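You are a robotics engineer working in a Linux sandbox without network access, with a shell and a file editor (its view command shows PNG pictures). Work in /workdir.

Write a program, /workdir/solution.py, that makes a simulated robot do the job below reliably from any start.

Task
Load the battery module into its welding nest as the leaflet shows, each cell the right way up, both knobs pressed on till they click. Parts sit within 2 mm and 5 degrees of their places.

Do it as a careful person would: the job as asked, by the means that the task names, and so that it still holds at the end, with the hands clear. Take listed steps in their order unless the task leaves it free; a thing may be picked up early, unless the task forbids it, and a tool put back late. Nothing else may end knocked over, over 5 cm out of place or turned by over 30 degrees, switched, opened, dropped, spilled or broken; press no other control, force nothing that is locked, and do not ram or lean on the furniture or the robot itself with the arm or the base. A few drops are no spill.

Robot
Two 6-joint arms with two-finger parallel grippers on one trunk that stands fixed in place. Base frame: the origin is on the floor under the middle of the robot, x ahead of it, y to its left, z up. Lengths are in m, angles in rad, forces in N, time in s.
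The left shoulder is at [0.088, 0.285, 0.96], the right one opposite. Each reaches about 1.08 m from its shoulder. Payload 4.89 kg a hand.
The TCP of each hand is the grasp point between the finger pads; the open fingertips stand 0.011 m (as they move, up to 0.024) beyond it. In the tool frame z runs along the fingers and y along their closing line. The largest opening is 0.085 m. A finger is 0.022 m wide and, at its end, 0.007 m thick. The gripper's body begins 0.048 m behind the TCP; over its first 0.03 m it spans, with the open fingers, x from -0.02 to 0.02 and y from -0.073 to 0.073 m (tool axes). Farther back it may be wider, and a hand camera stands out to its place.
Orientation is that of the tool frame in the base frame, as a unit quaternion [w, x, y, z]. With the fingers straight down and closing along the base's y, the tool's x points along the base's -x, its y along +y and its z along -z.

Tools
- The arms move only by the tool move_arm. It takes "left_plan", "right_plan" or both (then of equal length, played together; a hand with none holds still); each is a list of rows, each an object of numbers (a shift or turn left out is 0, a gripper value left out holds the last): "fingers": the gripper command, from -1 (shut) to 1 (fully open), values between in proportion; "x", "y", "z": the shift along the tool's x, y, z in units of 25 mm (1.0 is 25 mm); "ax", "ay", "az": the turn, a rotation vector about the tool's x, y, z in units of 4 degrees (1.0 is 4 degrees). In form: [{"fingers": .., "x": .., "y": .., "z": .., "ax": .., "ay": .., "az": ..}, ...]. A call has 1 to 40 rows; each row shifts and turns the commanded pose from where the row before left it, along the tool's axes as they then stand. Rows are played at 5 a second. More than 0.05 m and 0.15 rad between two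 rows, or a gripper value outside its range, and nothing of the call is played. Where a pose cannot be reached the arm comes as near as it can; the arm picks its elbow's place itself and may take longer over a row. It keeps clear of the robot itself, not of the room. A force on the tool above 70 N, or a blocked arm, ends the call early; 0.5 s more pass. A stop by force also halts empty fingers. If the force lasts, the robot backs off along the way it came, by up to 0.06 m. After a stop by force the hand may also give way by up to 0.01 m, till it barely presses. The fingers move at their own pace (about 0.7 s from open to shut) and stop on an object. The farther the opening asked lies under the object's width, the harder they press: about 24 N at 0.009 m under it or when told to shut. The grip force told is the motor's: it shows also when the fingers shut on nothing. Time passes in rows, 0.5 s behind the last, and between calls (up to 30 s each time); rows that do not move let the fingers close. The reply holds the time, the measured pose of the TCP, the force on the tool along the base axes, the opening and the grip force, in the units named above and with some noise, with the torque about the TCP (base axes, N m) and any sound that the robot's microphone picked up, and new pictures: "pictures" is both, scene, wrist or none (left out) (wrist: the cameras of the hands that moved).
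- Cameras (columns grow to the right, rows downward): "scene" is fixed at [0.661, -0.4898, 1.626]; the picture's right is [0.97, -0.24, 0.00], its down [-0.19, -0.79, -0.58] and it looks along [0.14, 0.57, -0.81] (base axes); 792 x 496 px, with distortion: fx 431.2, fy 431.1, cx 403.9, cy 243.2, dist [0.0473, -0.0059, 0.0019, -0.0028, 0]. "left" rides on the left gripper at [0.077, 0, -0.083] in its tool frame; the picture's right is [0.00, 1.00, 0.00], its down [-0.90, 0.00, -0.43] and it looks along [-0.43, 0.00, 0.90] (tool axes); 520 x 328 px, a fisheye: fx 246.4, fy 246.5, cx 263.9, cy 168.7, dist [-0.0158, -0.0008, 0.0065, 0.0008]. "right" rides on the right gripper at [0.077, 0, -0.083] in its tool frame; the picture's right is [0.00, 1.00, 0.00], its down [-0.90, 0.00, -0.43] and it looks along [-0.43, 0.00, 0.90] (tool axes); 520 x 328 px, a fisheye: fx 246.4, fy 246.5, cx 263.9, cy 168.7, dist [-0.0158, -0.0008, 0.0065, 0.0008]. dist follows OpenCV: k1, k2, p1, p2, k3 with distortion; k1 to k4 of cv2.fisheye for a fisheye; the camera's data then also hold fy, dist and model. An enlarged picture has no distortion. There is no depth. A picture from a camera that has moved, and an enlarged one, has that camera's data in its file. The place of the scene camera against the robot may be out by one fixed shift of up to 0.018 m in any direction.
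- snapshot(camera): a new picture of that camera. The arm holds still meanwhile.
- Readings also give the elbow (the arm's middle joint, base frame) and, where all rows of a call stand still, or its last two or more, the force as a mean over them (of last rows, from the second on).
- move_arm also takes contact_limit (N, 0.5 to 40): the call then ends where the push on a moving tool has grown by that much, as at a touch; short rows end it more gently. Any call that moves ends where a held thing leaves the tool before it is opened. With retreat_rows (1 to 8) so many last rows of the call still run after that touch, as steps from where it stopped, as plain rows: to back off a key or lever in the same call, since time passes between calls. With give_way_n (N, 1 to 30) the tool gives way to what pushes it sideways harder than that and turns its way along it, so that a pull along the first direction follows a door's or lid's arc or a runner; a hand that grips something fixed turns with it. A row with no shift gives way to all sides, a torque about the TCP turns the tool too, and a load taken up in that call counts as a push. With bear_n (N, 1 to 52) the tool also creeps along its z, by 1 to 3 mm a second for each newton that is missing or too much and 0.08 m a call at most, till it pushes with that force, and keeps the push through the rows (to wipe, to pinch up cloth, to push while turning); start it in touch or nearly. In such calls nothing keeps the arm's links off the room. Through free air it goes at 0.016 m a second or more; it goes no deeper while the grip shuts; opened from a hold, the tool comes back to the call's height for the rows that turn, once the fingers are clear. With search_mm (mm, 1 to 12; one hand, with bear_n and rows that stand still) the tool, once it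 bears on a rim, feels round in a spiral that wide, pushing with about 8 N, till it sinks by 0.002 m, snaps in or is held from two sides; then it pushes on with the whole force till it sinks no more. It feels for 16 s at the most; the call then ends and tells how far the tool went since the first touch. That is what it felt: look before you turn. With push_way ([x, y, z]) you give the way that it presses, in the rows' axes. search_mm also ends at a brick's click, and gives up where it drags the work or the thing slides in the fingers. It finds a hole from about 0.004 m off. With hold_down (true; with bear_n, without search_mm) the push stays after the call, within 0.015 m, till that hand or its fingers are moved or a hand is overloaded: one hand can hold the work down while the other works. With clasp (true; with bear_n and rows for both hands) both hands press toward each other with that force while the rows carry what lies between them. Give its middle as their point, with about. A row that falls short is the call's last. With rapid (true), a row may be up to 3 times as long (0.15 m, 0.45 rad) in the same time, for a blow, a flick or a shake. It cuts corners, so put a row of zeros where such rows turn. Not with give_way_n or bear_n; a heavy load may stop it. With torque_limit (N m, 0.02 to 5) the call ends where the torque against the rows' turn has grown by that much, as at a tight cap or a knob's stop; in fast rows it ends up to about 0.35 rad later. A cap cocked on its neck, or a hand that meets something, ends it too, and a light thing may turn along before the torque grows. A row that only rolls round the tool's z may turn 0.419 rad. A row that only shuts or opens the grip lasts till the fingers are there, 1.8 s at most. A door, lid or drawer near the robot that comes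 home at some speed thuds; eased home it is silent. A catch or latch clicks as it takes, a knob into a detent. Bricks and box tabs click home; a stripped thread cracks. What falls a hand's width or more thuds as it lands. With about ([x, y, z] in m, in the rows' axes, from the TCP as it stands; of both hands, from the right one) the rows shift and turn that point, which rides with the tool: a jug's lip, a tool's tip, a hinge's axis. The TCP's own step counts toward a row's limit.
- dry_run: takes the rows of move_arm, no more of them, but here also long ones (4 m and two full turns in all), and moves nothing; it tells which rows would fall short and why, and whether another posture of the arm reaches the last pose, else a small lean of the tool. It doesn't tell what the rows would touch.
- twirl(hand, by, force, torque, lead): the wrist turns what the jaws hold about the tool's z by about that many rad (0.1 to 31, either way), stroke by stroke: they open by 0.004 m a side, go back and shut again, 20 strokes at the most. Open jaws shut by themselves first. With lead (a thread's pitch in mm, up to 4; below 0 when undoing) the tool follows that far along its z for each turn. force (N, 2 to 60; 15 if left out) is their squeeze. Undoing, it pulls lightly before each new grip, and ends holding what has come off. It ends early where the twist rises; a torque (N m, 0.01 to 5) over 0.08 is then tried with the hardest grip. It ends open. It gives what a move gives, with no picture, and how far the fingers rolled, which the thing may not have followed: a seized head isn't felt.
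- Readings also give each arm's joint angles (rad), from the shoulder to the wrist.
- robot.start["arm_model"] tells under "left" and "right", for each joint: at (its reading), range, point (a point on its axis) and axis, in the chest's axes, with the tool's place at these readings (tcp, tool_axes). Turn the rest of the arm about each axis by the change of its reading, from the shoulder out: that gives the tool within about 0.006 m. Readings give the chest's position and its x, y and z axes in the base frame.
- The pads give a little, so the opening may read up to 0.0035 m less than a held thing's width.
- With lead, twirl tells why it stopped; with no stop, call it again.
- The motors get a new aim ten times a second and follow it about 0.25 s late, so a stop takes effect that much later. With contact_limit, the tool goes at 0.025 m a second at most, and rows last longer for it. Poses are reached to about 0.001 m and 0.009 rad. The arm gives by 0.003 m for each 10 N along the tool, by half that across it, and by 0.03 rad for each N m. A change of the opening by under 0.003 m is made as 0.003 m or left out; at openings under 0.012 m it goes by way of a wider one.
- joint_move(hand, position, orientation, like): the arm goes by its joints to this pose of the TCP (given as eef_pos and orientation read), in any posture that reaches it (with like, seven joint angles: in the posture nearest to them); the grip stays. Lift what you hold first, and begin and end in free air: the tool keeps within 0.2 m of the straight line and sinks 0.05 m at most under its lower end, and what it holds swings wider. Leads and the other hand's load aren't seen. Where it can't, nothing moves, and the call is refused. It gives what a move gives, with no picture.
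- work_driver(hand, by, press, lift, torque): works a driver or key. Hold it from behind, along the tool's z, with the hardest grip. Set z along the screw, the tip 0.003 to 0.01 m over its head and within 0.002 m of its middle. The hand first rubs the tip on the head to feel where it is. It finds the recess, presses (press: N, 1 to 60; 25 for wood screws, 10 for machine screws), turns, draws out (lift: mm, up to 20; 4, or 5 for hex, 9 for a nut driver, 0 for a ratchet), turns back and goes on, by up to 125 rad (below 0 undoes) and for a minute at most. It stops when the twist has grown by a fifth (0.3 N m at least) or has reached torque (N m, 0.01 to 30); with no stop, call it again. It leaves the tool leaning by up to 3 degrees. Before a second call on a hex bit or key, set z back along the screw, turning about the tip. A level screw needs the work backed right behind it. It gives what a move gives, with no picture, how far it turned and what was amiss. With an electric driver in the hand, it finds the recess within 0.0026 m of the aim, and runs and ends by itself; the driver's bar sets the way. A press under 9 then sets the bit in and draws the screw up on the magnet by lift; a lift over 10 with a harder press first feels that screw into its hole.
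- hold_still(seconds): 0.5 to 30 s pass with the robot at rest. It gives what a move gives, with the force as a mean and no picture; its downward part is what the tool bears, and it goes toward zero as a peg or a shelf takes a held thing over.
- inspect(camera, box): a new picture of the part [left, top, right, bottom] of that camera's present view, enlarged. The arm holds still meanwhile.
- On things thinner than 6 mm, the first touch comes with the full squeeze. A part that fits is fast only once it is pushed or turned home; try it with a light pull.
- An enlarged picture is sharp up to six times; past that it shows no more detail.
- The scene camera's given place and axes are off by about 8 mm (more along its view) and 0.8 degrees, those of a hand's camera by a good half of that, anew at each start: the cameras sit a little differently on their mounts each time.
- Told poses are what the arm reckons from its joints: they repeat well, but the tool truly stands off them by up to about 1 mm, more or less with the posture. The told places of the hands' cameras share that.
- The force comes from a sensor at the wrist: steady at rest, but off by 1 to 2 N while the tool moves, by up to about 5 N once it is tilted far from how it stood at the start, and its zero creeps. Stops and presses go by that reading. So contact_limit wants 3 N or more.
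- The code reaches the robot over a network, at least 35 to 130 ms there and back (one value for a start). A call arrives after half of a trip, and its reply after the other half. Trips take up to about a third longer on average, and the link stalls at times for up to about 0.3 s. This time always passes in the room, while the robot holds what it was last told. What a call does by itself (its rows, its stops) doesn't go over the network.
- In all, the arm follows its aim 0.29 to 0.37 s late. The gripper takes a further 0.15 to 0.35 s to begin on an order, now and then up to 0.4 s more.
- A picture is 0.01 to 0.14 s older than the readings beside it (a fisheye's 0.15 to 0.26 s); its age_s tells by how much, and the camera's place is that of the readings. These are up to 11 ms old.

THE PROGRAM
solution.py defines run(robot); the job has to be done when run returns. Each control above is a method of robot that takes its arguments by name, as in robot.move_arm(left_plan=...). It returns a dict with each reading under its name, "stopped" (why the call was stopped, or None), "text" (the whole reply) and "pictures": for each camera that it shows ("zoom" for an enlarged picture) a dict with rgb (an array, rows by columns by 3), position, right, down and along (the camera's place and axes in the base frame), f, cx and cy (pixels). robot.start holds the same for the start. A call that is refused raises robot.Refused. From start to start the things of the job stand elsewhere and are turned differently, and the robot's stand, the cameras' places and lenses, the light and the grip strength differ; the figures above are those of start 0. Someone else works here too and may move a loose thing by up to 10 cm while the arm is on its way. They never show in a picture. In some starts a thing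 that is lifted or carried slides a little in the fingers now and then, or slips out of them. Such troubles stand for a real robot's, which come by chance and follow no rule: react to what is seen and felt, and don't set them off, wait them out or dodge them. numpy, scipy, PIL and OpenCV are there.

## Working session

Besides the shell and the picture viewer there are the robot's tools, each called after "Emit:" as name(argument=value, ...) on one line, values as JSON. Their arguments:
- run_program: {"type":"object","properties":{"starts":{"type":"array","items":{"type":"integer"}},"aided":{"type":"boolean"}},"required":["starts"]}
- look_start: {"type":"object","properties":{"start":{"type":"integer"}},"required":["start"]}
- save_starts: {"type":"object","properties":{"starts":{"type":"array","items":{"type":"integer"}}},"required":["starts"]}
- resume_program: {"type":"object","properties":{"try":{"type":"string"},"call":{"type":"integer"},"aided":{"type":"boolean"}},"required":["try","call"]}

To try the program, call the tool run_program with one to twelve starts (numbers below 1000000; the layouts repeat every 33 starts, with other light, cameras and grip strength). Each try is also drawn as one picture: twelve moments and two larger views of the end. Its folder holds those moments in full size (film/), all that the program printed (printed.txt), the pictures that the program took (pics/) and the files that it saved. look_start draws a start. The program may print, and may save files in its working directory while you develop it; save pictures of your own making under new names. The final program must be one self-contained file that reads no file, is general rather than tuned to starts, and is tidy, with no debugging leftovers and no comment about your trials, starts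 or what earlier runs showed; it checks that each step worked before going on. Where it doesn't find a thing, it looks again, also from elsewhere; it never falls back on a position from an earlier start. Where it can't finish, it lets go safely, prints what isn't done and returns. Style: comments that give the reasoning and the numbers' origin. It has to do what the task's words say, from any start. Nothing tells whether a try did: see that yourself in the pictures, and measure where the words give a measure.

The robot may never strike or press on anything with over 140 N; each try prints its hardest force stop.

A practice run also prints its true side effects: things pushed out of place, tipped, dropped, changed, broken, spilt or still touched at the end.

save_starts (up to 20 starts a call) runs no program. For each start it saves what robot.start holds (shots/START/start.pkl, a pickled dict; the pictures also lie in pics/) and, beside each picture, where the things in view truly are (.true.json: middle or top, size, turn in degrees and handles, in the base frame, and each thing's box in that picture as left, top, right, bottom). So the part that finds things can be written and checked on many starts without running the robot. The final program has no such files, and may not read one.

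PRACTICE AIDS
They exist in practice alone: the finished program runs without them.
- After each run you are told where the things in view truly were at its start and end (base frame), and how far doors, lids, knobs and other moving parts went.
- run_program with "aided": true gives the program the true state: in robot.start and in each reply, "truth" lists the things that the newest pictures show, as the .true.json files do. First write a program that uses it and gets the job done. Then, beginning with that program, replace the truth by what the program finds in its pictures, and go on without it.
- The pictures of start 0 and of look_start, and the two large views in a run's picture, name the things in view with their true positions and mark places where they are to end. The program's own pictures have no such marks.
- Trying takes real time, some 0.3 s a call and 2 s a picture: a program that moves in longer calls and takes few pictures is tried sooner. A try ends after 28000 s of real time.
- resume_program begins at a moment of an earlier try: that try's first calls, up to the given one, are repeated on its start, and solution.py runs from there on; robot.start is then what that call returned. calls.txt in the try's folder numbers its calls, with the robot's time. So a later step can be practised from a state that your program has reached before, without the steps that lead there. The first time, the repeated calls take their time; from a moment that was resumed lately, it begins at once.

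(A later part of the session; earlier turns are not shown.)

```bash
cd /workdir; cat dev/c_parts.py
```

```text
# ----------------------------------------------------------------------------------------------
# The things of the job. Sizes (mm) were measured in calibrated close-up pictures. A part's origin
# is the middle of its underside; x runs along the module toward its right end, as the leaflet
# draws it with the marks in front, and z is up as the part is to be built in.
# ----------------------------------------------------------------------------------------------

TABLE = 0.74   # height of the table top
COLUMNS = (-52, -26, 0, 26, 52)
POCKETS = [(x, y) for x in COLUMNS for y in (13, -13)]
POSTS = (-80, 80)
OUTLINE = rectangle((-92, 92), (-28, 28), corner=6)   # shared by the four long parts
EITHER_WAY, ANY_WAY = ([spin(EZ, a * DEG) for a in range(0, 360, step)] for step in (180, 15))
NEST_THICKNESS, POST_HEIGHT = 15 * MM, 107 * MM


def make_nest():
    s = Shape("nest")   # its origin is on top of the base plate
    s.solids = [block((-110, 110), (-48, 48), (-15, 0))]
    for x in COLUMNS:
        s.edge(rectangle((x - 10, x + 10), (-46, -32), 1, 2.2), 0, PLAIN, paint=True)
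    for x in POSTS:
        s.solids.append(drum(x, 0, 5, (0, 106)))
        s.rod(x, 0, 5, (12, 103), PLAIN)
        s.edge(circle(x, 0, 5, 16), 104.5, PLAIN, crease=False)
        for y in (-38, 38):
            s.edge(circle(x * 1.25, y, 4.6, 10), 0.3, PLAIN, paint=True)
    return s


def make_leaflet():
    s = Shape("leaflet")   # an A3 board; its origin is the middle of its lower edge, and z points out of the print
    s.solids = [block((-210, 210), (0, 297), (-3, 0))]
    s.edge(rectangle((20.8, 179.2), (10.8, 80.6), 2, 5), 0, DARK, paint=True)   # the drawing "from above"
    for x in 100 + 0.72 * np.array(COLUMNS):
        s.edge(rectangle((x - 7.4, x + 7.4), (11, 22.7), 1, 2.5), 0, PLAIN, paint=True)
    s.edge(line((-200, 0), (200, 0), 50, (0, -1)), 0, LIGHT, paint=True)
    return s


def make_tray():
    s = Shape("cell tray")
    s.solids = [block((-128, 128), (-50, 50), (0, 18))]
    s.edge(rectangle((-128, 128), (-50, 50), 5, 5), 18, LIGHT, crease=False)
    for x in (-120, 120):
        s.edge(circle(x, 0, 4.6, 10), 18, PLAIN, paint=True)
    return s


def make_rails():
    s = Shape("rails")
    for y in (-45, 45):
        s.solids.append(block((-150, 150), (y - 6, y + 6), (0, 10)))
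        s.edge(rectangle((-150, 150), (y - 6, y + 6), 1, 5), 10, LIGHT, crease=False)
    return s


def make_plate():
    s = Shape("insulating plate")
    s.solids = [block((-92, 92), (-28, 28), (0, 4))]
    s.turns = EITHER_WAY
    s.slab(OUTLINE, (0, 4), GREEN, crease=False)
    for x in POSTS:
        s.edge(circle(x, 0, 5.25, 20), 4, GREEN, hole=True, crease=False)
    return s


def make_lower_frame():
    s = Shape("lower cell frame")
    s.solids = [block((-92, 92), (-28, 28), (0, 19))]
    s.turns = EITHER_WAY
    s.slab(OUTLINE, (0, 20), DARK)
    for x, y in POCKETS:
        s.edge(circle(x, y, 10.75, 14), 18.6, LIGHT, hole=True, paint=True)   # below the pocket's chamfer
    for x in POSTS:
        s.solids.append(drum(x, 0, 9.5, (0, 58)))
        s.rod(x, 0, 9.5, (36, 56), DARK)
        s.edge(circle(x, 0, 9.5), 58, DARK)
        s.edge(circle(x, 0, 5.45, 14), 58, LIGHT, hole=True, paint=True)
    return s


def make_upper_frame():
    s = Shape("upper cell frame")
    s.solids = [block((-92, 92), (-28, 28), (0, 12))]
    s.slab(OUTLINE, (0, 12), WARM)
    s.edge(rectangle((-66, 66), (-28, 28), 1), 16, WARM, crease=False)
    for x, y in POCKETS:
        s.edge(circle(x, y, 10.8, 16), 12, WARM, hole=True, crease=False)
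    for x in POSTS:
        s.edge(circle(x, 0, 5.2, 14), 12, WARM, hole=True)
    # Walls 4 mm high part the top into two wide bays for the bridges and a narrow one at the right end.
    s.solids += [block((-66, 66), (25 * side, 28 * side), (11, 16)) for side in (-1, 1)]
    s.solids += [block((x - 1, x + 1), (-28, 28), (11, 16)) for x in (-65, -13, 39, 65)]
    for x, side in itertools.product((-13, 39), (-1, 1)):
        s.edge(line((x + 0.9 * side, -24), (x + 0.9 * side, 24), 16, (side, 0)), 16, PLAIN, faint=True)
    s.twin = spin(EZ, np.pi)
    return s


def make_mask():
    s = Shape("welding mask")   # a 5 mm plate on ten nozzles
    s.solids = [block((-92, 92), (-28, 28), (15, 20)), block((-59, 59), (-20, 20), (0, 15))]
    s.turns = EITHER_WAY
    s.slab(rectangle((-92, 92), (-28, 28), 6, 5), (15, 20), PLAIN)
    for x, y in POCKETS:
        s.edge(circle(x, y, 4, 12), 20, LIGHT, hole=True, paint=True)
    for x in POSTS:
        s.edge(circle(x, 0, 5.3, 14), 20, PLAIN, hole=True, paint=True)
    return s


def make_bridge():
    s = Shape("bridge bus bar")   # 2 mm sheet, bent to a hollow ridge
    s.solids = [block((-24, 24), (-24, 24), (0, 2)), block((-4, 4), (-24, 24), (0, 12))]
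    s.turns, s.twin = EITHER_WAY, spin(EZ, np.pi / 2)
    for side in (-1, 1):
        s.slab(line((24.2 * side, -23), (24.2 * side, 23), 24, (side, 0)), (0.1, 1.9), WARM, crease=False)
        for end in (-1, 1):
            s.slab(line((5 * side, 24.2 * end), (23 * side, 24.2 * end), 10, (0, end)), (0.1, 1.9), WARM, crease=False)
    s.edge(rectangle((-3.9, 3.9), (-24.2, 24.2), 0.5, 2), 11.9, PLAIN, faint=True)
    return s


def make_terminal():
    s = Shape("terminal bus bar")
    s.solids = [block((-11, 11), (-24, 24), (0, 2)), block((9.2, 11.2), (-14, 14), (0, 13))]
    s.twin = spin(EZ, np.pi)
    s.slab(rectangle((-11.2, 11.2), (-24.2, 24.2), 1, 2), (0.1, 1.9), WARM, crease=False)
    s.edge(rectangle((9.3, 11.1), (-14, 14), 0.2, 2), 12.9, PLAIN, faint=True)
    return s


def make_cell():
    s = Shape("battery cell")   # z points to the red end
    s.solids = [drum(0, 0, 10.5, (0, 70))]
    s.turns = ANY_WAY
    s.rod(0, 0, 10.5, (1, 57), BLUE)
    s.rod(0, 0, 10.5, (61, 69), RED)
    s.edge(circle(0, 0, 10.5, 48), 69.4, RED, crease=False)
    s.edge(circle(0, 0, 4.55, 20), 70, RED, hole=True, paint=True)
    s.edge(circle(0, 0, 10.5, 48), 0.3, BLUE, face=-1, crease=False)
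    s.edge(circle(0, 0, 9, 32), 0, BLUE, face=-1, hole=True, paint=True)
    return s


def make_knob():
    s = Shape("knob")   # its bore opens downward
    s.solids = [drum(0, 0, 11, (0, 20)), drum(0, 0, 8.5, (20, 22.5))]
    s.turns = ANY_WAY
    s.rod(0, 0, 10.9, (1, 19), DARK)
    s.edge(circle(0, 0, 10.9, 48), 0.3, DARK, face=-1, crease=False)
    s.edge(circle(0, 0, 10.9, 48), 19.9, DARK, crease=False)
    return s


NEST, LEAFLET, TRAY, RAILS = make_nest(), make_leaflet(), make_tray(), make_rails()
PLATE, LOWER, UPPER, MASK = make_plate(), make_lower_frame(), make_upper_frame(), make_mask()
BRIDGE, TERMINAL, CELL, KNOB = make_bridge(), make_terminal(), make_cell(), make_knob()
LONG_PARTS, BARS = (PLATE, LOWER, UPPER, MASK), (BRIDGE, TERMINAL)
LOWER.pitch = UPPER.pitch = MASK.pitch = 26 * MM


def lying(shape):
    """The pose of a round thing on its side, with its middle over the origin and its top toward x."""
    body = shape.solids[0]
    return shift(z=body.half[0]) @ spin(EY, np.pi / 2) @ inv(body.T)


def upside_down(shape):
    return shift(z=shape.skin(np.eye(4), 1)[:, 2].max()) @ spin(EX, np.pi)


class Place:
    """Where a part belongs, in the nest's axes. It meets its guide (post, pocket, bay) entry above its seat."""

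    def __init__(self, name, shape, x, y, z, entry, gaps=(0,), turned=np.eye(4)):
        self.name, self.shape, self.T = name, shape, shift(x * MM, y * MM, z * MM) @ turned
        self.entry = entry * MM
        self.gaps = np.array(gaps) * MM   # where the fingers have no room, it is let go that high in its guide
        self.thing = None   # the thing that sits there


def places(plus):
    """The leaflet's steps in order; plus tells which columns the nest marks with +."""
    cells = [Place(f"cell {i + 1} of the {row} row", CELL, x, y, 4, 20, (0, 14), np.eye(4) if plus[i] else upside_down(CELL))
             for row, y in (("back", 13), ("front", -13)) for i, x in enumerate(COLUMNS)]
    return [Place("insulating plate", PLATE, 0, 0, 0, 107, (0, 2, 3.5)),
            Place("lower cell frame", LOWER, 0, 0, 4, 103), *cells,
            Place("upper cell frame", UPPER, 0, 0, 62, 45),
            Place("terminal bus bar", TERMINAL, 52, 0, 74, 4, (1.5, 2.5)),
            Place("left bridge bus bar", BRIDGE, -39, 0, 74, 4, (1.5, 2.5)),
            Place("middle bridge bus bar", BRIDGE, 13, 0, 74, 4, (1.5, 2.5)),
            Place("welding mask", MASK, 0, 0, 76, 16),
            Place("left knob", KNOB, -80, 0, 96, 11),
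            Place("right knob", KNOB, 80, 0, 96, 11)]


# The gripper, in the tool's axes.

def fingertip(opening):
    """How far the fingertips stand beyond the TCP: they ride on 57 mm links (found by touching the table)."""
    return np.sqrt((57 * MM) ** 2 - (opening / 2 - 5.5 * MM) ** 2) - 32.7 * MM


def strut(a, b, width, thickness):
    """A link from a to b (y, z in mm), this wide along x."""
    a, b = np.r_[0, a] * MM, np.r_[0, b] * MM
    z = unit(b - a)
    return Solid(pose((a + b) / 2, np.c_[EX, np.cross(z, EX), z]),
                 (width / 2 * MM, thickness / 2 * MM, np.linalg.norm(b - a) / 2 + 6 * MM))


def finger_solids(opening):
    y, tip = opening / 2 / MM, fingertip(opening) / MM
    solids = []
    for side in (-1, 1):
        pad = (side * y, side * (y + 7))
        solids += [block((-11, 11), pad, (tip - 38, tip - 3)), block((-8, 8), pad, (tip - 3, tip)),
                   block((-7.5, 7.5), (side * (y + 7), side * (y + 13)), (tip - 42, tip - 5))]
    return solids


def linkage_solids(opening):
    y, tip = opening / 2 / MM, fingertip(opening) / MM
    solids = []
    for side in (-1, 1):
        solids += [strut((side * (y + 7), tip - 48), (side * (y + 25), tip - 53), 28, 20),
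                   strut((side * (y + 7), tip - 48), (side * 13, -81), 39, 13),
                   strut((side * (y + 25), tip - 53), (side * (58 + y / 6), -82), 28, 16)]
    return solids


PALM = [block((-20, 20), (-42, 42), (-90, -48))]
HOUSINGS = [drum(0, 0, 43, (-200, -86)), block((-56, -25), (-20, 20), (-132, -88)),   # base, and the box on its back
            block((58, 104), (-18, 18), (-118, -76)), block((30, 90), (-12, 12), (-150, -100))]   # camera, bracket
PADS_AXES = pose(rotation=np.c_[EZ, EX, EY])


def make_pads(opening):
    """Edges of the two pads, in axes whose z is the closing line: far side, tip, and the rubber's front seam."""
    s = Shape("pads")
    y, tip = opening / 2 / MM, fingertip(opening) / MM
    for side in (-1, 1):
        s.edge(line((tip - 35, -11), (tip - 7, -11), 24, (0, -1)), side * y, DARK, face=-side, crease=False)
        s.edge(line((tip, -5), (tip, 4), 16, (1, 0)), side * y, DARK, face=-side, crease=False)
        s.edge(line((tip - 35, 11), (tip - 7, 11), 24, (0, 1)), side * (y + 1.5), DARK, face=-side, paint=True)
    return s
```

```bash
cd /workdir; cat dev/d_vision.py
```

```text
# ----------------------------------------------------------------------------------------------
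# Pictures, and fitting a shape's edges to them.
# ----------------------------------------------------------------------------------------------

def ramp(value, low, high):
    return np.clip((value - low) / (high - low), 0, 1)


class Picture:
    """An enlarged picture (it has no distortion), white-balanced so that the table reads about 1."""

    def __init__(self, data, tool, mount, screens=(), white=None):
        self.tool, self.mount, self.screens = tool, mount, list(screens)
        self.focal, self.centre = float(data["f"]), np.array([data["cx"], data["cy"]], float)
        rgb = np.asarray(data["rgb"], np.float32)
        self.size = np.array(rgb.shape[1::-1])
        if white is None:
            # The table is the largest pale area in a wide view; its median colour serves as white.
            some = rgb[::4, ::4].reshape(-1, 3)
            pale = some[some.min(axis=1) > 0.62 * some.max(axis=1)]
            pale = pale if len(pale) > 200 else some
            bright = pale.sum(axis=1)
            white = np.median(pale[bright > 0.62 * np.percentile(bright, 92)], axis=0)
        self.white = white
        self.image = cv2.GaussianBlur(rgb / np.maximum(white, 1), (0, 0), 0.9)

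    @property
    def T(self):
        return self.tool @ self.mount

    @property
    def eye(self):
        return self.T[:3, 3]

    def project(self, X):
        """Pixels of points given in the camera's axes."""
        return X[..., :2] / np.maximum(X[..., 2:], 1e-3) * self.focal + self.centre

    def pixels(self, points):
        return self.project(apply(inv(self.T), points))

    def sample(self, pixels):
        grid = np.asarray(pixels, np.float32)
        return cv2.remap(self.image, grid[..., 0], grid[..., 1], cv2.INTER_LINEAR, borderMode=cv2.BORDER_REPLICATE)

    def colours(self, points):
        return self.sample(self.pixels(points)[None])[0]

    def visible(self, points, solids=()):
        u = self.pixels(points)
        seen = (u > 3).all(axis=1) & (u < self.size - 4).all(axis=1)
        if seen.any():
            eye, middle = self.eye, points.mean(axis=0)
            solids = self.screens + list(solids)
            spread = np.linalg.norm(points - middle, axis=1).max()
            centres = np.reshape([solid.T[:3, 3] for solid in solids], (-1, 3))
            for solid, aside in zip(solids, np.linalg.norm(np.cross(centres - eye, unit(middle - eye)), axis=1)):
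                if aside < solid.radius + spread:
                    seen &= ~solid.hides(eye, points)
        return seen

    def free(self, solids, level):
        """Mask of the pixels that see down to this height past the hand and the given solids."""
        mask = np.ones(self.image.shape[:2], np.uint8)
        for solid in self.screens + list(solids):
            points = solid.skin(0.01)
            X = apply(inv(self.T), points[points[:, 2] > level - 2 * MM])
            X = X[X[:, 2] > 0.01]
            if len(X) > 2:
                cv2.fillConvexPoly(mask, cv2.convexHull(self.project(X).astype(np.int32)), 0)
        return mask.astype(np.float32)


class Matches:
    """For each visible edge point of a shape, the nearest fitting edge in one picture."""

    def __init__(self, picture, shape, T, reach, screens=(), creases=True):
        self.picture = picture
        point, tangent, outward, colour, crease = shape.seen_from(apply(inv(T), picture.eye))
        own = [solid.grown(-0.45 * MM) for solid in shape.at(T)]
        keep = picture.visible(apply(T, point), own + list(screens)) & (creases | ~crease)
        self.point, tangent, outward, colour = point[keep], tangent[keep], outward[keep], colour[keep]
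        self.crease, self.count, self.share = crease[keep], int(keep.sum()), keep.mean()
        if not self.count:
            return
        C = inv(picture.T) @ T
        X = apply(C, self.point)
        u = picture.project(X)
        along = unit(picture.project(apply(C, self.point + 1e-4 * tangent)) - u)
        self.normal = np.c_[along[:, 1], -along[:, 0]]
        out = picture.project(apply(C, self.point + 1e-4 * outward)) - u
        self.normal *= np.where((self.normal * out).sum(axis=1) < 0, -1, 1)[:, None]
        self.pixel = X[:, 2] / picture.focal

        span = np.maximum(reach / self.pixel, 2.0)
        steps = np.arange(-np.ceil(span.max()) - 2, np.ceil(span.max()) + 3)
        line = u[:, None] + steps[None, :, None] * self.normal[:, None]
        profile = sum(picture.sample(line + side * along[:, None]) for side in (-1.5, 0, 1.5)) / 3
        change, steps = profile[:, :-2] - profile[:, 2:], steps[1:-1]
        strength = np.where(colour.any(axis=1)[:, None], (change * colour[:, None]).sum(axis=2),
                            np.linalg.norm(change, axis=2) * 0.58)
        # A change is judged against the brightness there, so that edges on black parts count too.
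        floor = 0.008 + 0.028 * profile[:, 1:-1].mean(axis=2)
        peak = np.zeros(strength.shape, bool)
        peak[:, 1:-1] = (strength[:, 1:-1] >= strength[:, :-2]) & (strength[:, 1:-1] > strength[:, 2:])
        peak &= (strength > floor) & (np.abs(steps) <= span[:, None])
        merit = np.where(peak, strength * np.exp(-(steps / span[:, None]) ** 2), 0)
        i, best = np.arange(self.count), np.clip(merit.argmax(axis=1), 1, len(steps) - 2)
        a, b, c = strength[i, best - 1], strength[i, best], strength[i, best + 1]
        where = steps[best] + np.clip(0.5 * (a - c) / np.minimum(a - 2 * b + c, -1e-9), -1, 1)
        self.found = merit.max(axis=1) > 0
        self.quality = self.found * np.clip(b / (3 * floor[i, best]), 0, 1)
        self.target = u + where[:, None] * self.normal

    def miss(self, T):
        """How far each edge lies from its match, as a length at the thing's distance."""
        u = self.picture.project(apply(inv(self.picture.T) @ T, self.point))
        return ((u - self.target) * self.normal).sum(axis=1) * self.pixel

    def slopes(self, T):
        """Change of the misses with a nudge of the thing, and with a nudge of the camera."""
        C, picture = inv(self.picture.T) @ T, self.picture
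        X = apply(C, self.point)
        u = picture.project(X)
        g = np.stack([((picture.project(X + 1e-5 * e) - u) * self.normal).sum(axis=1) for e in np.eye(3)], axis=1)
        g *= self.pixel[:, None] / 1e-5
        own = g @ C[:3, :3]
        return np.c_[own, np.cross(self.point, own)], -np.c_[g, np.cross(X, g)]

    def weights(self, miss, reach):
        # Neighbouring points err alike, so each counts as if it were good to 0.5 mm or a pixel.
        return self.quality / (1 + (miss / (0.3 * reach)) ** 2) ** 2 / (0.5 * MM + self.pixel) ** 2


def doubt(place, height, tilt, yaw, up=EZ):
    """How far a pose may be off (mm, mm, degrees, degrees), in the order of a nudge; up is in the thing's axes."""
    share = np.square(up)
    return np.r_[(place + (height - place) * share) * MM, (tilt + (yaw - tilt) * share) * DEG]


class Fit:
    """The pose that lays a shape's edges on those in the pictures, sought from a guess."""

    REACHES = np.array([12, 8, 5.5, 4, 2.8, 2, 1.4, 1, 0.7, 0.7]) * MM

    def __init__(self, shape, guess, pictures, spread, reach=4 * MM, screens=(), start=None):
        self.shape, self.T = shape, guess if start is None else start
        self.score = self.merit = self.detail = self.count = 0
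        self.error = np.full(6, np.inf)   # DEV
        prior = np.diag(1 / spread ** 2)
        for r in self.REACHES[self.REACHES <= reach * 1.01]:
            sets = [Matches(p, shape, self.T, r, screens, r < 3 * MM) for p in pictures]
            sets = [m for m in sets if m.count]
            if not sets:
                return
            for _ in range(3):
                H, g = prior.copy(), prior @ offset(guess, self.T)
                for m in sets:
                    miss, J = m.miss(self.T), m.slopes(self.T)[0]
                    w = m.weights(miss, r)
                    H += J.T @ (J * w[:, None])
                    g += J.T @ (w * miss)
                self.T = nudge(self.T, -np.linalg.solve(H, g))
        # The score is the share of the visible outline that has a matching edge right on it.
        hits = np.concatenate([m.found & (np.abs(m.miss(self.T)) < 0.3 * MM + 0.5 * m.pixel) for m in sets])
        outline = ~np.concatenate([m.crease for m in sets])
        self.sets, self.count = sets, outline.sum()
        self.score = hits[outline].mean() if self.count else 0.0
        self.detail = hits.mean()   # with the faint edges within, which show only in some light
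        self.merit = self.score * np.sqrt(max(m.share for m in sets))   # a thing that is mostly hidden proves less
        self.error = np.sqrt(np.diag(np.linalg.inv(H)))   # DEV


def search(shape, guess, pictures, spread, reach, screens=(), tries=12):
    """The best fit from the guess and, unless that is convincing, from starts scattered about it."""
    middle = pose(shape.solids[0].T[:3, 3])
    steps = np.random.default_rng(0).uniform(-1.4, 1.4, (tries, 6)) * spread
    best = Fit(shape, guess, pictures, spread, reach, screens)
    for step in steps:
        if best.score > 0.8 or not best.count:
            break
        fit = Fit(shape, guess, pictures, spread, reach, screens, nudge(guess @ middle, step) @ inv(middle))
        best = max(best, fit, key=lambda f: f.merit)
    # A row of like holes also fits, though less well, a hole or two along.
    for x in (shape.pitch, -shape.pitch):
        while x and best.score < 0.85:
            fit = Fit(shape, best.T @ shift(x), pictures, spread, reach, screens)
            if fit.merit <= best.merit:
                break
            best = fit
    return best


def adjust_mount(mount, nominal, sightings):
    """The camera's mount that best explains several sightings (shape, pose, spread, pictures) together."""
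    poses = [T for _, T, _, _ in sightings]
    for reach in np.repeat(Fit.REACHES[4:], 2):
        # A hand's camera sits within about 0.45 degrees of its nominal aim.
        H = np.diag(1 / np.concatenate([doubt(10, 10, 0.45, 0.45)] + [spread for _, _, spread, _ in sightings]) ** 2)
        g = H @ np.concatenate([offset(nominal, mount)] + [offset(s[1], T) for s, T in zip(sightings, poses)])
        for i, ((shape, _, _, pictures), T) in enumerate(zip(sightings, poses)):
            for picture in pictures:
                picture.mount = mount
                m = Matches(picture, shape, T, reach)
                if m.count:
                    miss, J = m.miss(T), np.zeros((m.count, len(g)))
                    J[:, 6 * i + 6:6 * i + 12], J[:, :6] = m.slopes(T)
                    w = m.weights(miss, reach)
                    H += J.T @ (J * w[:, None])
                    g += J.T @ (w * miss)
        steps = -np.linalg.solve(H, g).reshape(-1, 6)
        mount, poses = nudge(mount, steps[0]), [nudge(T, step) for T, step in zip(poses, steps[1:])]
    return mount, poses
```

```bash
cd /workdir; cat dev/e_finding.py
```

```text
# ----------------------------------------------------------------------------------------------
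# Finding things: a colour pattern on a chart of the table proposes places, the edges confirm them.
# ----------------------------------------------------------------------------------------------

GRID = 2 * MM
CHART_X, CHART_Y = np.arange(0.5, 1.22, GRID), np.arange(-0.74, 0.74, GRID)   # as far as the arms reach


def tints(colours):
    """How surely (0 to 1) each colour is one of the job's. Shares of the sum don't mind shadows."""
    r, g, b = np.moveaxis(colours / (colours.sum(axis=-1, keepdims=True) + 0.1), -1, 0)
    red = ramp(r + b - 2 * g, 0.18, 0.32) * ramp(r - b, 0.1, 0.2)
    blue = ramp(b - r, 0.12, 0.24)
    return {"red": red, "blue": blue, "cell": np.maximum(red, blue), "warm": ramp(r - b, 0.1, 0.22) * (1 - red), "green": ramp(2 * g - r - b, 0.12, 0.28),
            "dark": ramp(colours.max(axis=-1), 0.58, 0.42),
            "black": ramp(colours.max(axis=-1), 0.34, 0.2)}


def evidence(picture, tint):
    if tint == "shade":   # darker than its surroundings: holes, and the shadow line at the foot of a grey thing
        grey = picture.image.max(axis=2)
        return ramp(1 - grey / (cv2.GaussianBlur(grey, (0, 0), 7) + 0.02), 0.02, 0.2)
    return tints(picture.image)[tint]


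def chart(pictures, tint, level, screens=()):
    """A tint at one height over the table (rows y, columns x), and where it was seen at all."""
    x, y = np.meshgrid(np.float32(CHART_X), np.float32(CHART_Y))
    total, weight = np.zeros((2,) + x.shape, np.float32)
    plane = np.array([[GRID, 0, CHART_X[0]], [0, GRID, CHART_Y[0]], [0, 0, level], [0, 0, 1]])
    for p in pictures:
        H = np.array([[p.focal, 0, p.centre[0]], [0, p.focal, p.centre[1]], [0, 0, 1]]) @ (inv(p.T) @ plane)[:3]
        free, shown = (cv2.warpPerspective(image, H, x.shape[::-1], flags=cv2.INTER_LINEAR | cv2.WARP_INVERSE_MAP)
                       for image in (p.free(screens, level), cv2.blur(evidence(p, tint), (3, 3))))
        slant = ((x - p.eye[0]) ** 2 + (y - p.eye[1]) ** 2) / (p.eye[2] - level) ** 2
        w = free / (0.3 + slant) ** 2   # steep views weigh most
        total += w * shown
        weight += w
    return total / (weight + 1e-3), weight > 0.1


def table_top(pictures):
    """Which of the chart is table, and where its front edge is: the floor around it is dark."""
    floor = chart(pictures, "dark", TABLE)[0]
    columns = (floor[np.abs(CHART_Y) < 0.3].mean(axis=0) > 0.45) & (CHART_X < 0.7)
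    front = CHART_X[columns].max(initial=CHART_X[0]) + GRID
    rows = floor[:, (CHART_X > front) & (CHART_X < front + 0.35)].mean(axis=1) > 0.7
    return np.outer(~rows, CHART_X > front), front


def spot(x, y):
    return block(x, y, (-50, 50))


def dot(x, y, radius):
    return drum(x, y, radius, (-50, 50))


def distance(points, solids):
    return np.min([solid.distance(points) for solid in solids] + [np.ones(len(points))], axis=0)


def overlaps(shape, T, solids):
    """Whether the upper half of a thing would lie inside other things (the foot of a cell may: in the tray)."""
    body = shape.solids[0].at(T)
    points = body.grown(-min(3 * MM, body.half.min() / 2)).skin(8 * MM)
    return (distance(points[points[:, 2] >= body.T[2, 3] - 1e-6], solids) < 0).mean() > 0.12


def confirm(shape, guess, pictures, spread, screens, tries=4):
    """The better fit of those in the two pictures that show the place best."""
    points = apply(guess, shape.edges[:, :3])
    merit = np.array([p.visible(points, screens).mean() ** 2 / np.linalg.norm(p.eye - guess[:3, 3]) for p in pictures])
    return max((search(shape, guess, [pictures[i]], spread, 5.5 * MM, screens, tries)
                for i in np.argsort(-merit)[:2] if merit[i] >= 0.3 * merit.max()), key=lambda f: f.merit)


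class Pattern:
    """How a resting thing looks from above: spots of a tint at some height, with a rim that lacks the tint."""

    def __init__(self, shape, tint, level, spots, turns, rests=(np.eye(4),), spread=(4, 1, 0.3, 4), tries=4):
        self.shape, self.tint, self.level, self.spots = shape, tint, level * MM, spots
        self.turns, self.rests, self.spread, self.tries = np.asarray(turns) * DEG, rests, spread, tries
        self.size = int(max(np.linalg.norm(s.T[:2, 3]) + np.linalg.norm(s.half[:2]) for s in spots) / GRID) + 4

    def template(self, yaw):
        x, y = np.meshgrid(*[np.arange(-self.size, self.size + 1) * GRID] * 2)
        points = apply(spin(EZ, -yaw), np.c_[x.ravel(), y.ravel(), 0 * x.ravel()])
        d = distance(points, self.spots).reshape(x.shape) / GRID
        on = np.clip(0.5 - d, 0, 1)
        rim = np.clip(3.5 - d, 0, 1) - on
        return np.float32(on / on.sum() - rim / rim.sum())

    def proposals(self, pictures, screens, area, ground):
        """Poses on a ground of this height where the pattern shows, the clearest first."""
        shown, seen = chart(pictures, self.tint, ground + self.level, screens)
        # What is wider than 80 mm both ways is the floor or other furniture, not a part.
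        wide = cv2.morphologyEx(np.maximum(shown, ~seen), cv2.MORPH_OPEN, np.ones((41, 41), np.uint8))
        shown = np.maximum(shown - wide, 0) * area
        scores = np.array([cv2.filter2D(shown, -1, self.template(a), borderType=cv2.BORDER_CONSTANT) for a in self.turns])
        best, which = scores.max(axis=0), scores.argmax(axis=0)
        while best.max() > 0.15:
            row, column = np.unravel_index(best.argmax(), best.shape)
            yield flat(CHART_X[column], CHART_Y[row], ground, self.turns[which[row, column]])
            cv2.circle(best, (int(column), int(row)), self.size // 2 + 1, 0, -1)

    def find(self, pictures, known, wanted, area, ground=TABLE):
        """The best fits, up to so many, that overlap neither each other nor the known solids."""
        found, fits = [], []
        for guess in itertools.islice(self.proposals(pictures, known, area, ground), wanted + 5):
            fits += [confirm(self.shape, guess @ rest, pictures, doubt(*self.spread, rest[2, :3]), known, self.tries)
                     for rest in self.rests]
            found, taken = [], list(known)
            for fit in sorted(fits, key=lambda f: -f.merit):
                if len(found) < wanted and fit.score > 0.55 and fit.merit > 0.4 and not overlaps(self.shape, fit.T, taken):
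                    found.append(fit)
                    taken += self.shape.at(fit.T)
            if sum(f.merit > 0.72 for f in found) == wanted:
                break
        return found


HALF_TURN, FACING_ROBOT = np.arange(-180, 0, 4), np.arange(-130, -49, 2)
LONG_PART = [spot((-92, 92), (-28, 28))]
# Long parts lie on the table, on the 10 mm rails, or aslant on both.
LOW_OR_HIGH, LEANING = [np.eye(4), shift(z=10 * MM)], (7, 6, 8, 4)
# Large things come first: what they cover is no longer taken for something small of the same colour.
PATTERNS = [
    Pattern(NEST, "red", 15, [spot((x - 10, x + 10), (-7, 7)) for x in COLUMNS[::2]], FACING_ROBOT,
            [shift(0, 39 * MM, NEST_THICKNESS)]),
    Pattern(LEAFLET, "red", 18, [spot((x - 7, x + 7), (-5, 5)) for x in (-37.4, 0, 37.4)], FACING_ROBOT,
            [shift(-100 * MM, -8 * MM, 3 * MM) @ spin(EX, 60.5 * DEG)], (5, 3, 2, 3)),
    Pattern(PLATE, "green", 12, LONG_PART, HALF_TURN, LOW_OR_HIGH, LEANING, 10),
    Pattern(UPPER, "warm", 20, LONG_PART, HALF_TURN, LOW_OR_HIGH, LEANING, 10),
    Pattern(LOWER, "dark", 24, LONG_PART, HALF_TURN, LOW_OR_HIGH, LEANING, 16),
    Pattern(MASK, "shade", 20, [dot(x, y, 4) for x, y in POCKETS + [(x, 0) for x in POSTS]], HALF_TURN, spread=(5, 4, 3, 5)),
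    Pattern(CELL, "red", 67, [dot(0, 0, 11)], [0], spread=(5, 1, 1, 1)),
    Pattern(BRIDGE, "warm", 2, [spot((-24, 24), (-24, 24))], np.arange(0, 90, 6)),
    Pattern(TERMINAL, "warm", 2, [spot((-11, 11), (-24, 24))], np.arange(0, 180, 6)),
    Pattern(KNOB, "black", 14, [dot(0, 0, 11.5)], [0], spread=(5, 1, 1, 1)),
]
# How things may lie that have fallen, on the table or on other things.
FALLEN = [
    Pattern(CELL, "cell", 11, [spot((-35, 35), (-10.5, 10.5))], HALF_TURN, [turned @ lying(CELL) for turned in EITHER_WAY],
            (5, 6, 10, 4), 10),
    Pattern(CELL, "red", 67, [dot(0, 0, 11)], [0], spread=(5, 2, 3, 1), tries=10),
    Pattern(CELL, "blue", 67, [dot(0, 0, 11)], [0], [upside_down(CELL)], (5, 2, 3, 1), 10),
]
# The tray and the rails are screwed down with the nest, so they are looked for beside it.
BESIDE_NEST = {TRAY: flat(-0.275, 0.02, -NEST_THICKNESS), RAILS: flat(0.27, -0.005, -NEST_THICKNESS, np.pi / 2)}
NUMBERS = {CELL: 10, BRIDGE: 2, KNOB: 2}   # of all else there is one
SURE = 0.12   # the least margin for which way round a thing lies; clear views give 0.2 and more


def clarity(shape, T, pictures, screens):
    """How clearly the pictures show the shape's faint edges (walls, ridge) where this pose puts them."""
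    edges = shape.edges[shape.edges[:, 15] == 3]
    points, across = apply(T, edges[:, :3]), edges[:, 6:9] @ T[:3, :3].T
    contrasts = []
    for picture in pictures:
        seen = picture.visible(points, screens)
        if seen.mean() > 0.5:
            u = picture.pixels(points[seen])
            normal = unit(picture.pixels(points[seen] + 1e-4 * across[seen]) - u)
            profile = picture.sample(u[:, None] + np.linspace(-2, 2, 5)[None, :, None] * normal[:, None])
            change = np.linalg.norm(profile.max(axis=1) - profile.min(axis=1), axis=1)
            contrasts.append(np.median(change / profile.sum(axis=2).mean(axis=1)))
    return np.mean(contrasts) if contrasts else 0.0


def overhang(shape, T, pictures, screens):
    """Whether copper shows (+) or not (-) where this pose has the terminal's tab stand out past its foot."""
    foot, tab = shape.at(T)
    points = Solid(tab.T, np.maximum(tab.half - 1.5 * MM, 0)).skin(2 * MM)
    total = 0.0
    for picture in pictures:
        beyond = picture.eye + 1.5 * (points - picture.eye)
        seen = picture.visible(points, screens) & ~foot.grown(np.array([1.2, 1.2, 0]) * MM).hides(picture.eye, beyond)
        if seen.any():
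            total += (tints(picture.colours(points[seen]))["warm"] - 0.5).sum() / len(points)
    return total


def which_way(fit, pictures, screens):
    """The fit's pose or its twin, and by what margin the pictures prefer it."""
    shape, picture = fit.shape, fit.sets[0].picture
    if shape.twin is None:
        return fit.T, np.inf
    poses = [fit.T, Fit(shape, fit.T @ shape.twin, [picture], doubt(2, 0.3, 0.3, 2), 2 * MM, screens).T]
    scores = [(overhang if shape is TERMINAL else clarity)(shape, T, pictures, screens) for T in poses]
    return poses[np.argmax(scores)], abs(scores[0] - scores[1])


class Thing:
    def __init__(self, shape, T, state):
        self.shape, self.T = shape, T
        self.state = state   # fixed, loose, held or placed
        self.safe = False   # known to be within reach when its turn comes
        self.certainty = np.inf   # how clearly it was seen which way round it lies

    @property
    def solids(self):
        return self.shape.at(self.T)

    @property
    def spread(self):
        """How far off a close look may find it. A thing that stands level on the table has its height from that."""
        level = abs(self.T[2, 2]) > np.cos((0.5 if self.shape in LONG_PARTS else 3.5) * DEG)
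        return doubt(4, 0.7, 0.3, 4) if level and self.shape.skin(self.T, 1)[:, 2].min() < TABLE + 3 * MM else doubt(4, 3, 3, 3)

    def matches(self, T, place, angle):
        """Whether the outline at T is this thing's, whichever way round it lies."""
        twins = [np.eye(4)] if self.shape.twin is None else [np.eye(4), self.shape.twin]
        steps = [offset(self.T @ turned @ twin, T) for turned in self.shape.turns for twin in twins]
        return any(np.linalg.norm(step[:3]) < place and np.linalg.norm(step[3:]) < angle for step in steps)


class Bench:
    """All that is known to be on the table."""

    def __init__(self):
        self.things, self.front = [], CHART_X[0]

    def of(self, shape, *states):
        return [t for t in self.things if t.shape is shape and (not states or t.state in states)]

    @property
    def nest(self):
        return self.of(NEST)[0].T

    @property
    def loose(self):
        return [t for t in self.things if t.state == "loose"]

    def on_nest(self, thing):
        """Whether a thing lies where the module is built."""
        return block((-100, 100), (-36, 36), (-2, 200)).at(self.nest).distance(thing.shape.skin(thing.T)).min() < 0

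    def by_nest(self, thing):
        """Whether a thing is so near that the stack may be in the hand's way."""
        return NEST.solids[0].at(self.nest).distance(thing.shape.skin(thing.T)).min() < 0.14

    def solids(self, *but):
        return [solid for t in self.things if t.state != "held" and t not in but for solid in t.solids]

    def stack(self):
        """The nest with the long parts that are in it, as one shape."""
        stack = Shape("stack")
        for t in self.of(NEST) + [t for t in self.things if t.state == "placed" and t.shape in LONG_PARTS]:
            stack.include(t.shape, (inv(self.nest) @ t.T)[2, 3])
        return stack

    def missing(self, shape):
        return NUMBERS.get(shape, 1) - len(self.of(shape))

    @property
    def incomplete(self):
        return any(self.missing(pattern.shape) for pattern in PATTERNS)

    def take_stock(self, pictures):
        """Finds all loose things anew, and the fixtures that aren't known yet."""
        table, self.front = table_top(pictures)
        before, self.things = self.loose, [t for t in self.things if t.state != "loose"]
        for pattern in PATTERNS:
            if pattern.shape is CELL and self.of(NEST):   # the long parts that cover the rails are known by now
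                self.find_beside_nest(pictures)
            self.find(pattern, pictures, table, TABLE)
        if self.of(NEST):
            on_nest = np.hypot(CHART_X - self.nest[0, 3], (CHART_Y[:, None] - self.nest[1, 3]) / 2) < 0.07
            # The table; the nest, tray and flat parts; the lower frame, the cells and the mask in the nest.
            for ground, area in ((0, table), (16, table), (39, on_nest), (89, on_nest), (110, on_nest)):
                for pattern in FALLEN + PATTERNS[2:] * bool(ground):
                    self.find(pattern, pictures, area, TABLE + ground * MM)
        for thing in self.loose:
            self.settle(thing, pictures)
            for old in before:   # of a thing that hasn't moved, it may be known already which way round it lies
                if old.certainty > thing.certainty and old.shape is thing.shape and old.matches(thing.T, 6 * MM, 6 * DEG):
                    thing.T, thing.certainty = old.T, old.certainty

    def settle(self, thing, pictures):
        """A long part with nothing under it lies flat on the table, which one view alone hardly shows."""
        level, others = flat(*thing.T[:2, 3], TABLE, yaw_of(thing.T)), self.solids(thing)
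        if thing.shape in LONG_PARTS and tilt_of(thing.T) < 10 * DEG and distance(thing.shape.skin(level), others).min() > 0:
            free, flush = (confirm(thing.shape, T, pictures, spread, others, 0)
                           for T, spread in ((thing.T, thing.spread), (level, doubt(4, 0.7, 0.2, 3))))
            if flush.score > free.score - 0.12:
                thing.T = flush.T

    def find(self, pattern, pictures, area, ground):
        shape, known = pattern.shape, self.solids()
        for fit in pattern.find(pictures, known, self.missing(shape), area, ground) if self.missing(shape) else ():
            if distance(shape.skin(fit.T), [nest.solids[0] for nest in self.of(NEST)]).min() < -4 * MM:
                continue   # it can't be inside the nest's plate, so it stands on it and is found at that height
            thing = Thing(shape, fit.T, "fixed" if shape in (NEST, LEAFLET) else "loose")
            thing.T, thing.certainty = which_way(fit, pictures, known)
            self.things.append(thing)
            note("found", shape.name, where(thing.T), "score %.2f merit %.2f sure %.2f" % (fit.score, fit.merit, thing.certainty))   # DEV

    def find_beside_nest(self, pictures):
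        for shape, place in BESIDE_NEST.items():
            if self.missing(shape):
                fit = confirm(shape, self.nest @ place, pictures, doubt(4, 0.5, 0.1, 1), self.solids())
                if fit.score > 0.4:
                    self.things.append(Thing(shape, fit.T, "fixed"))
                    note("found", shape.name, where(fit.T), "score %.2f merit %.2f" % (fit.score, fit.merit))   # DEV
```

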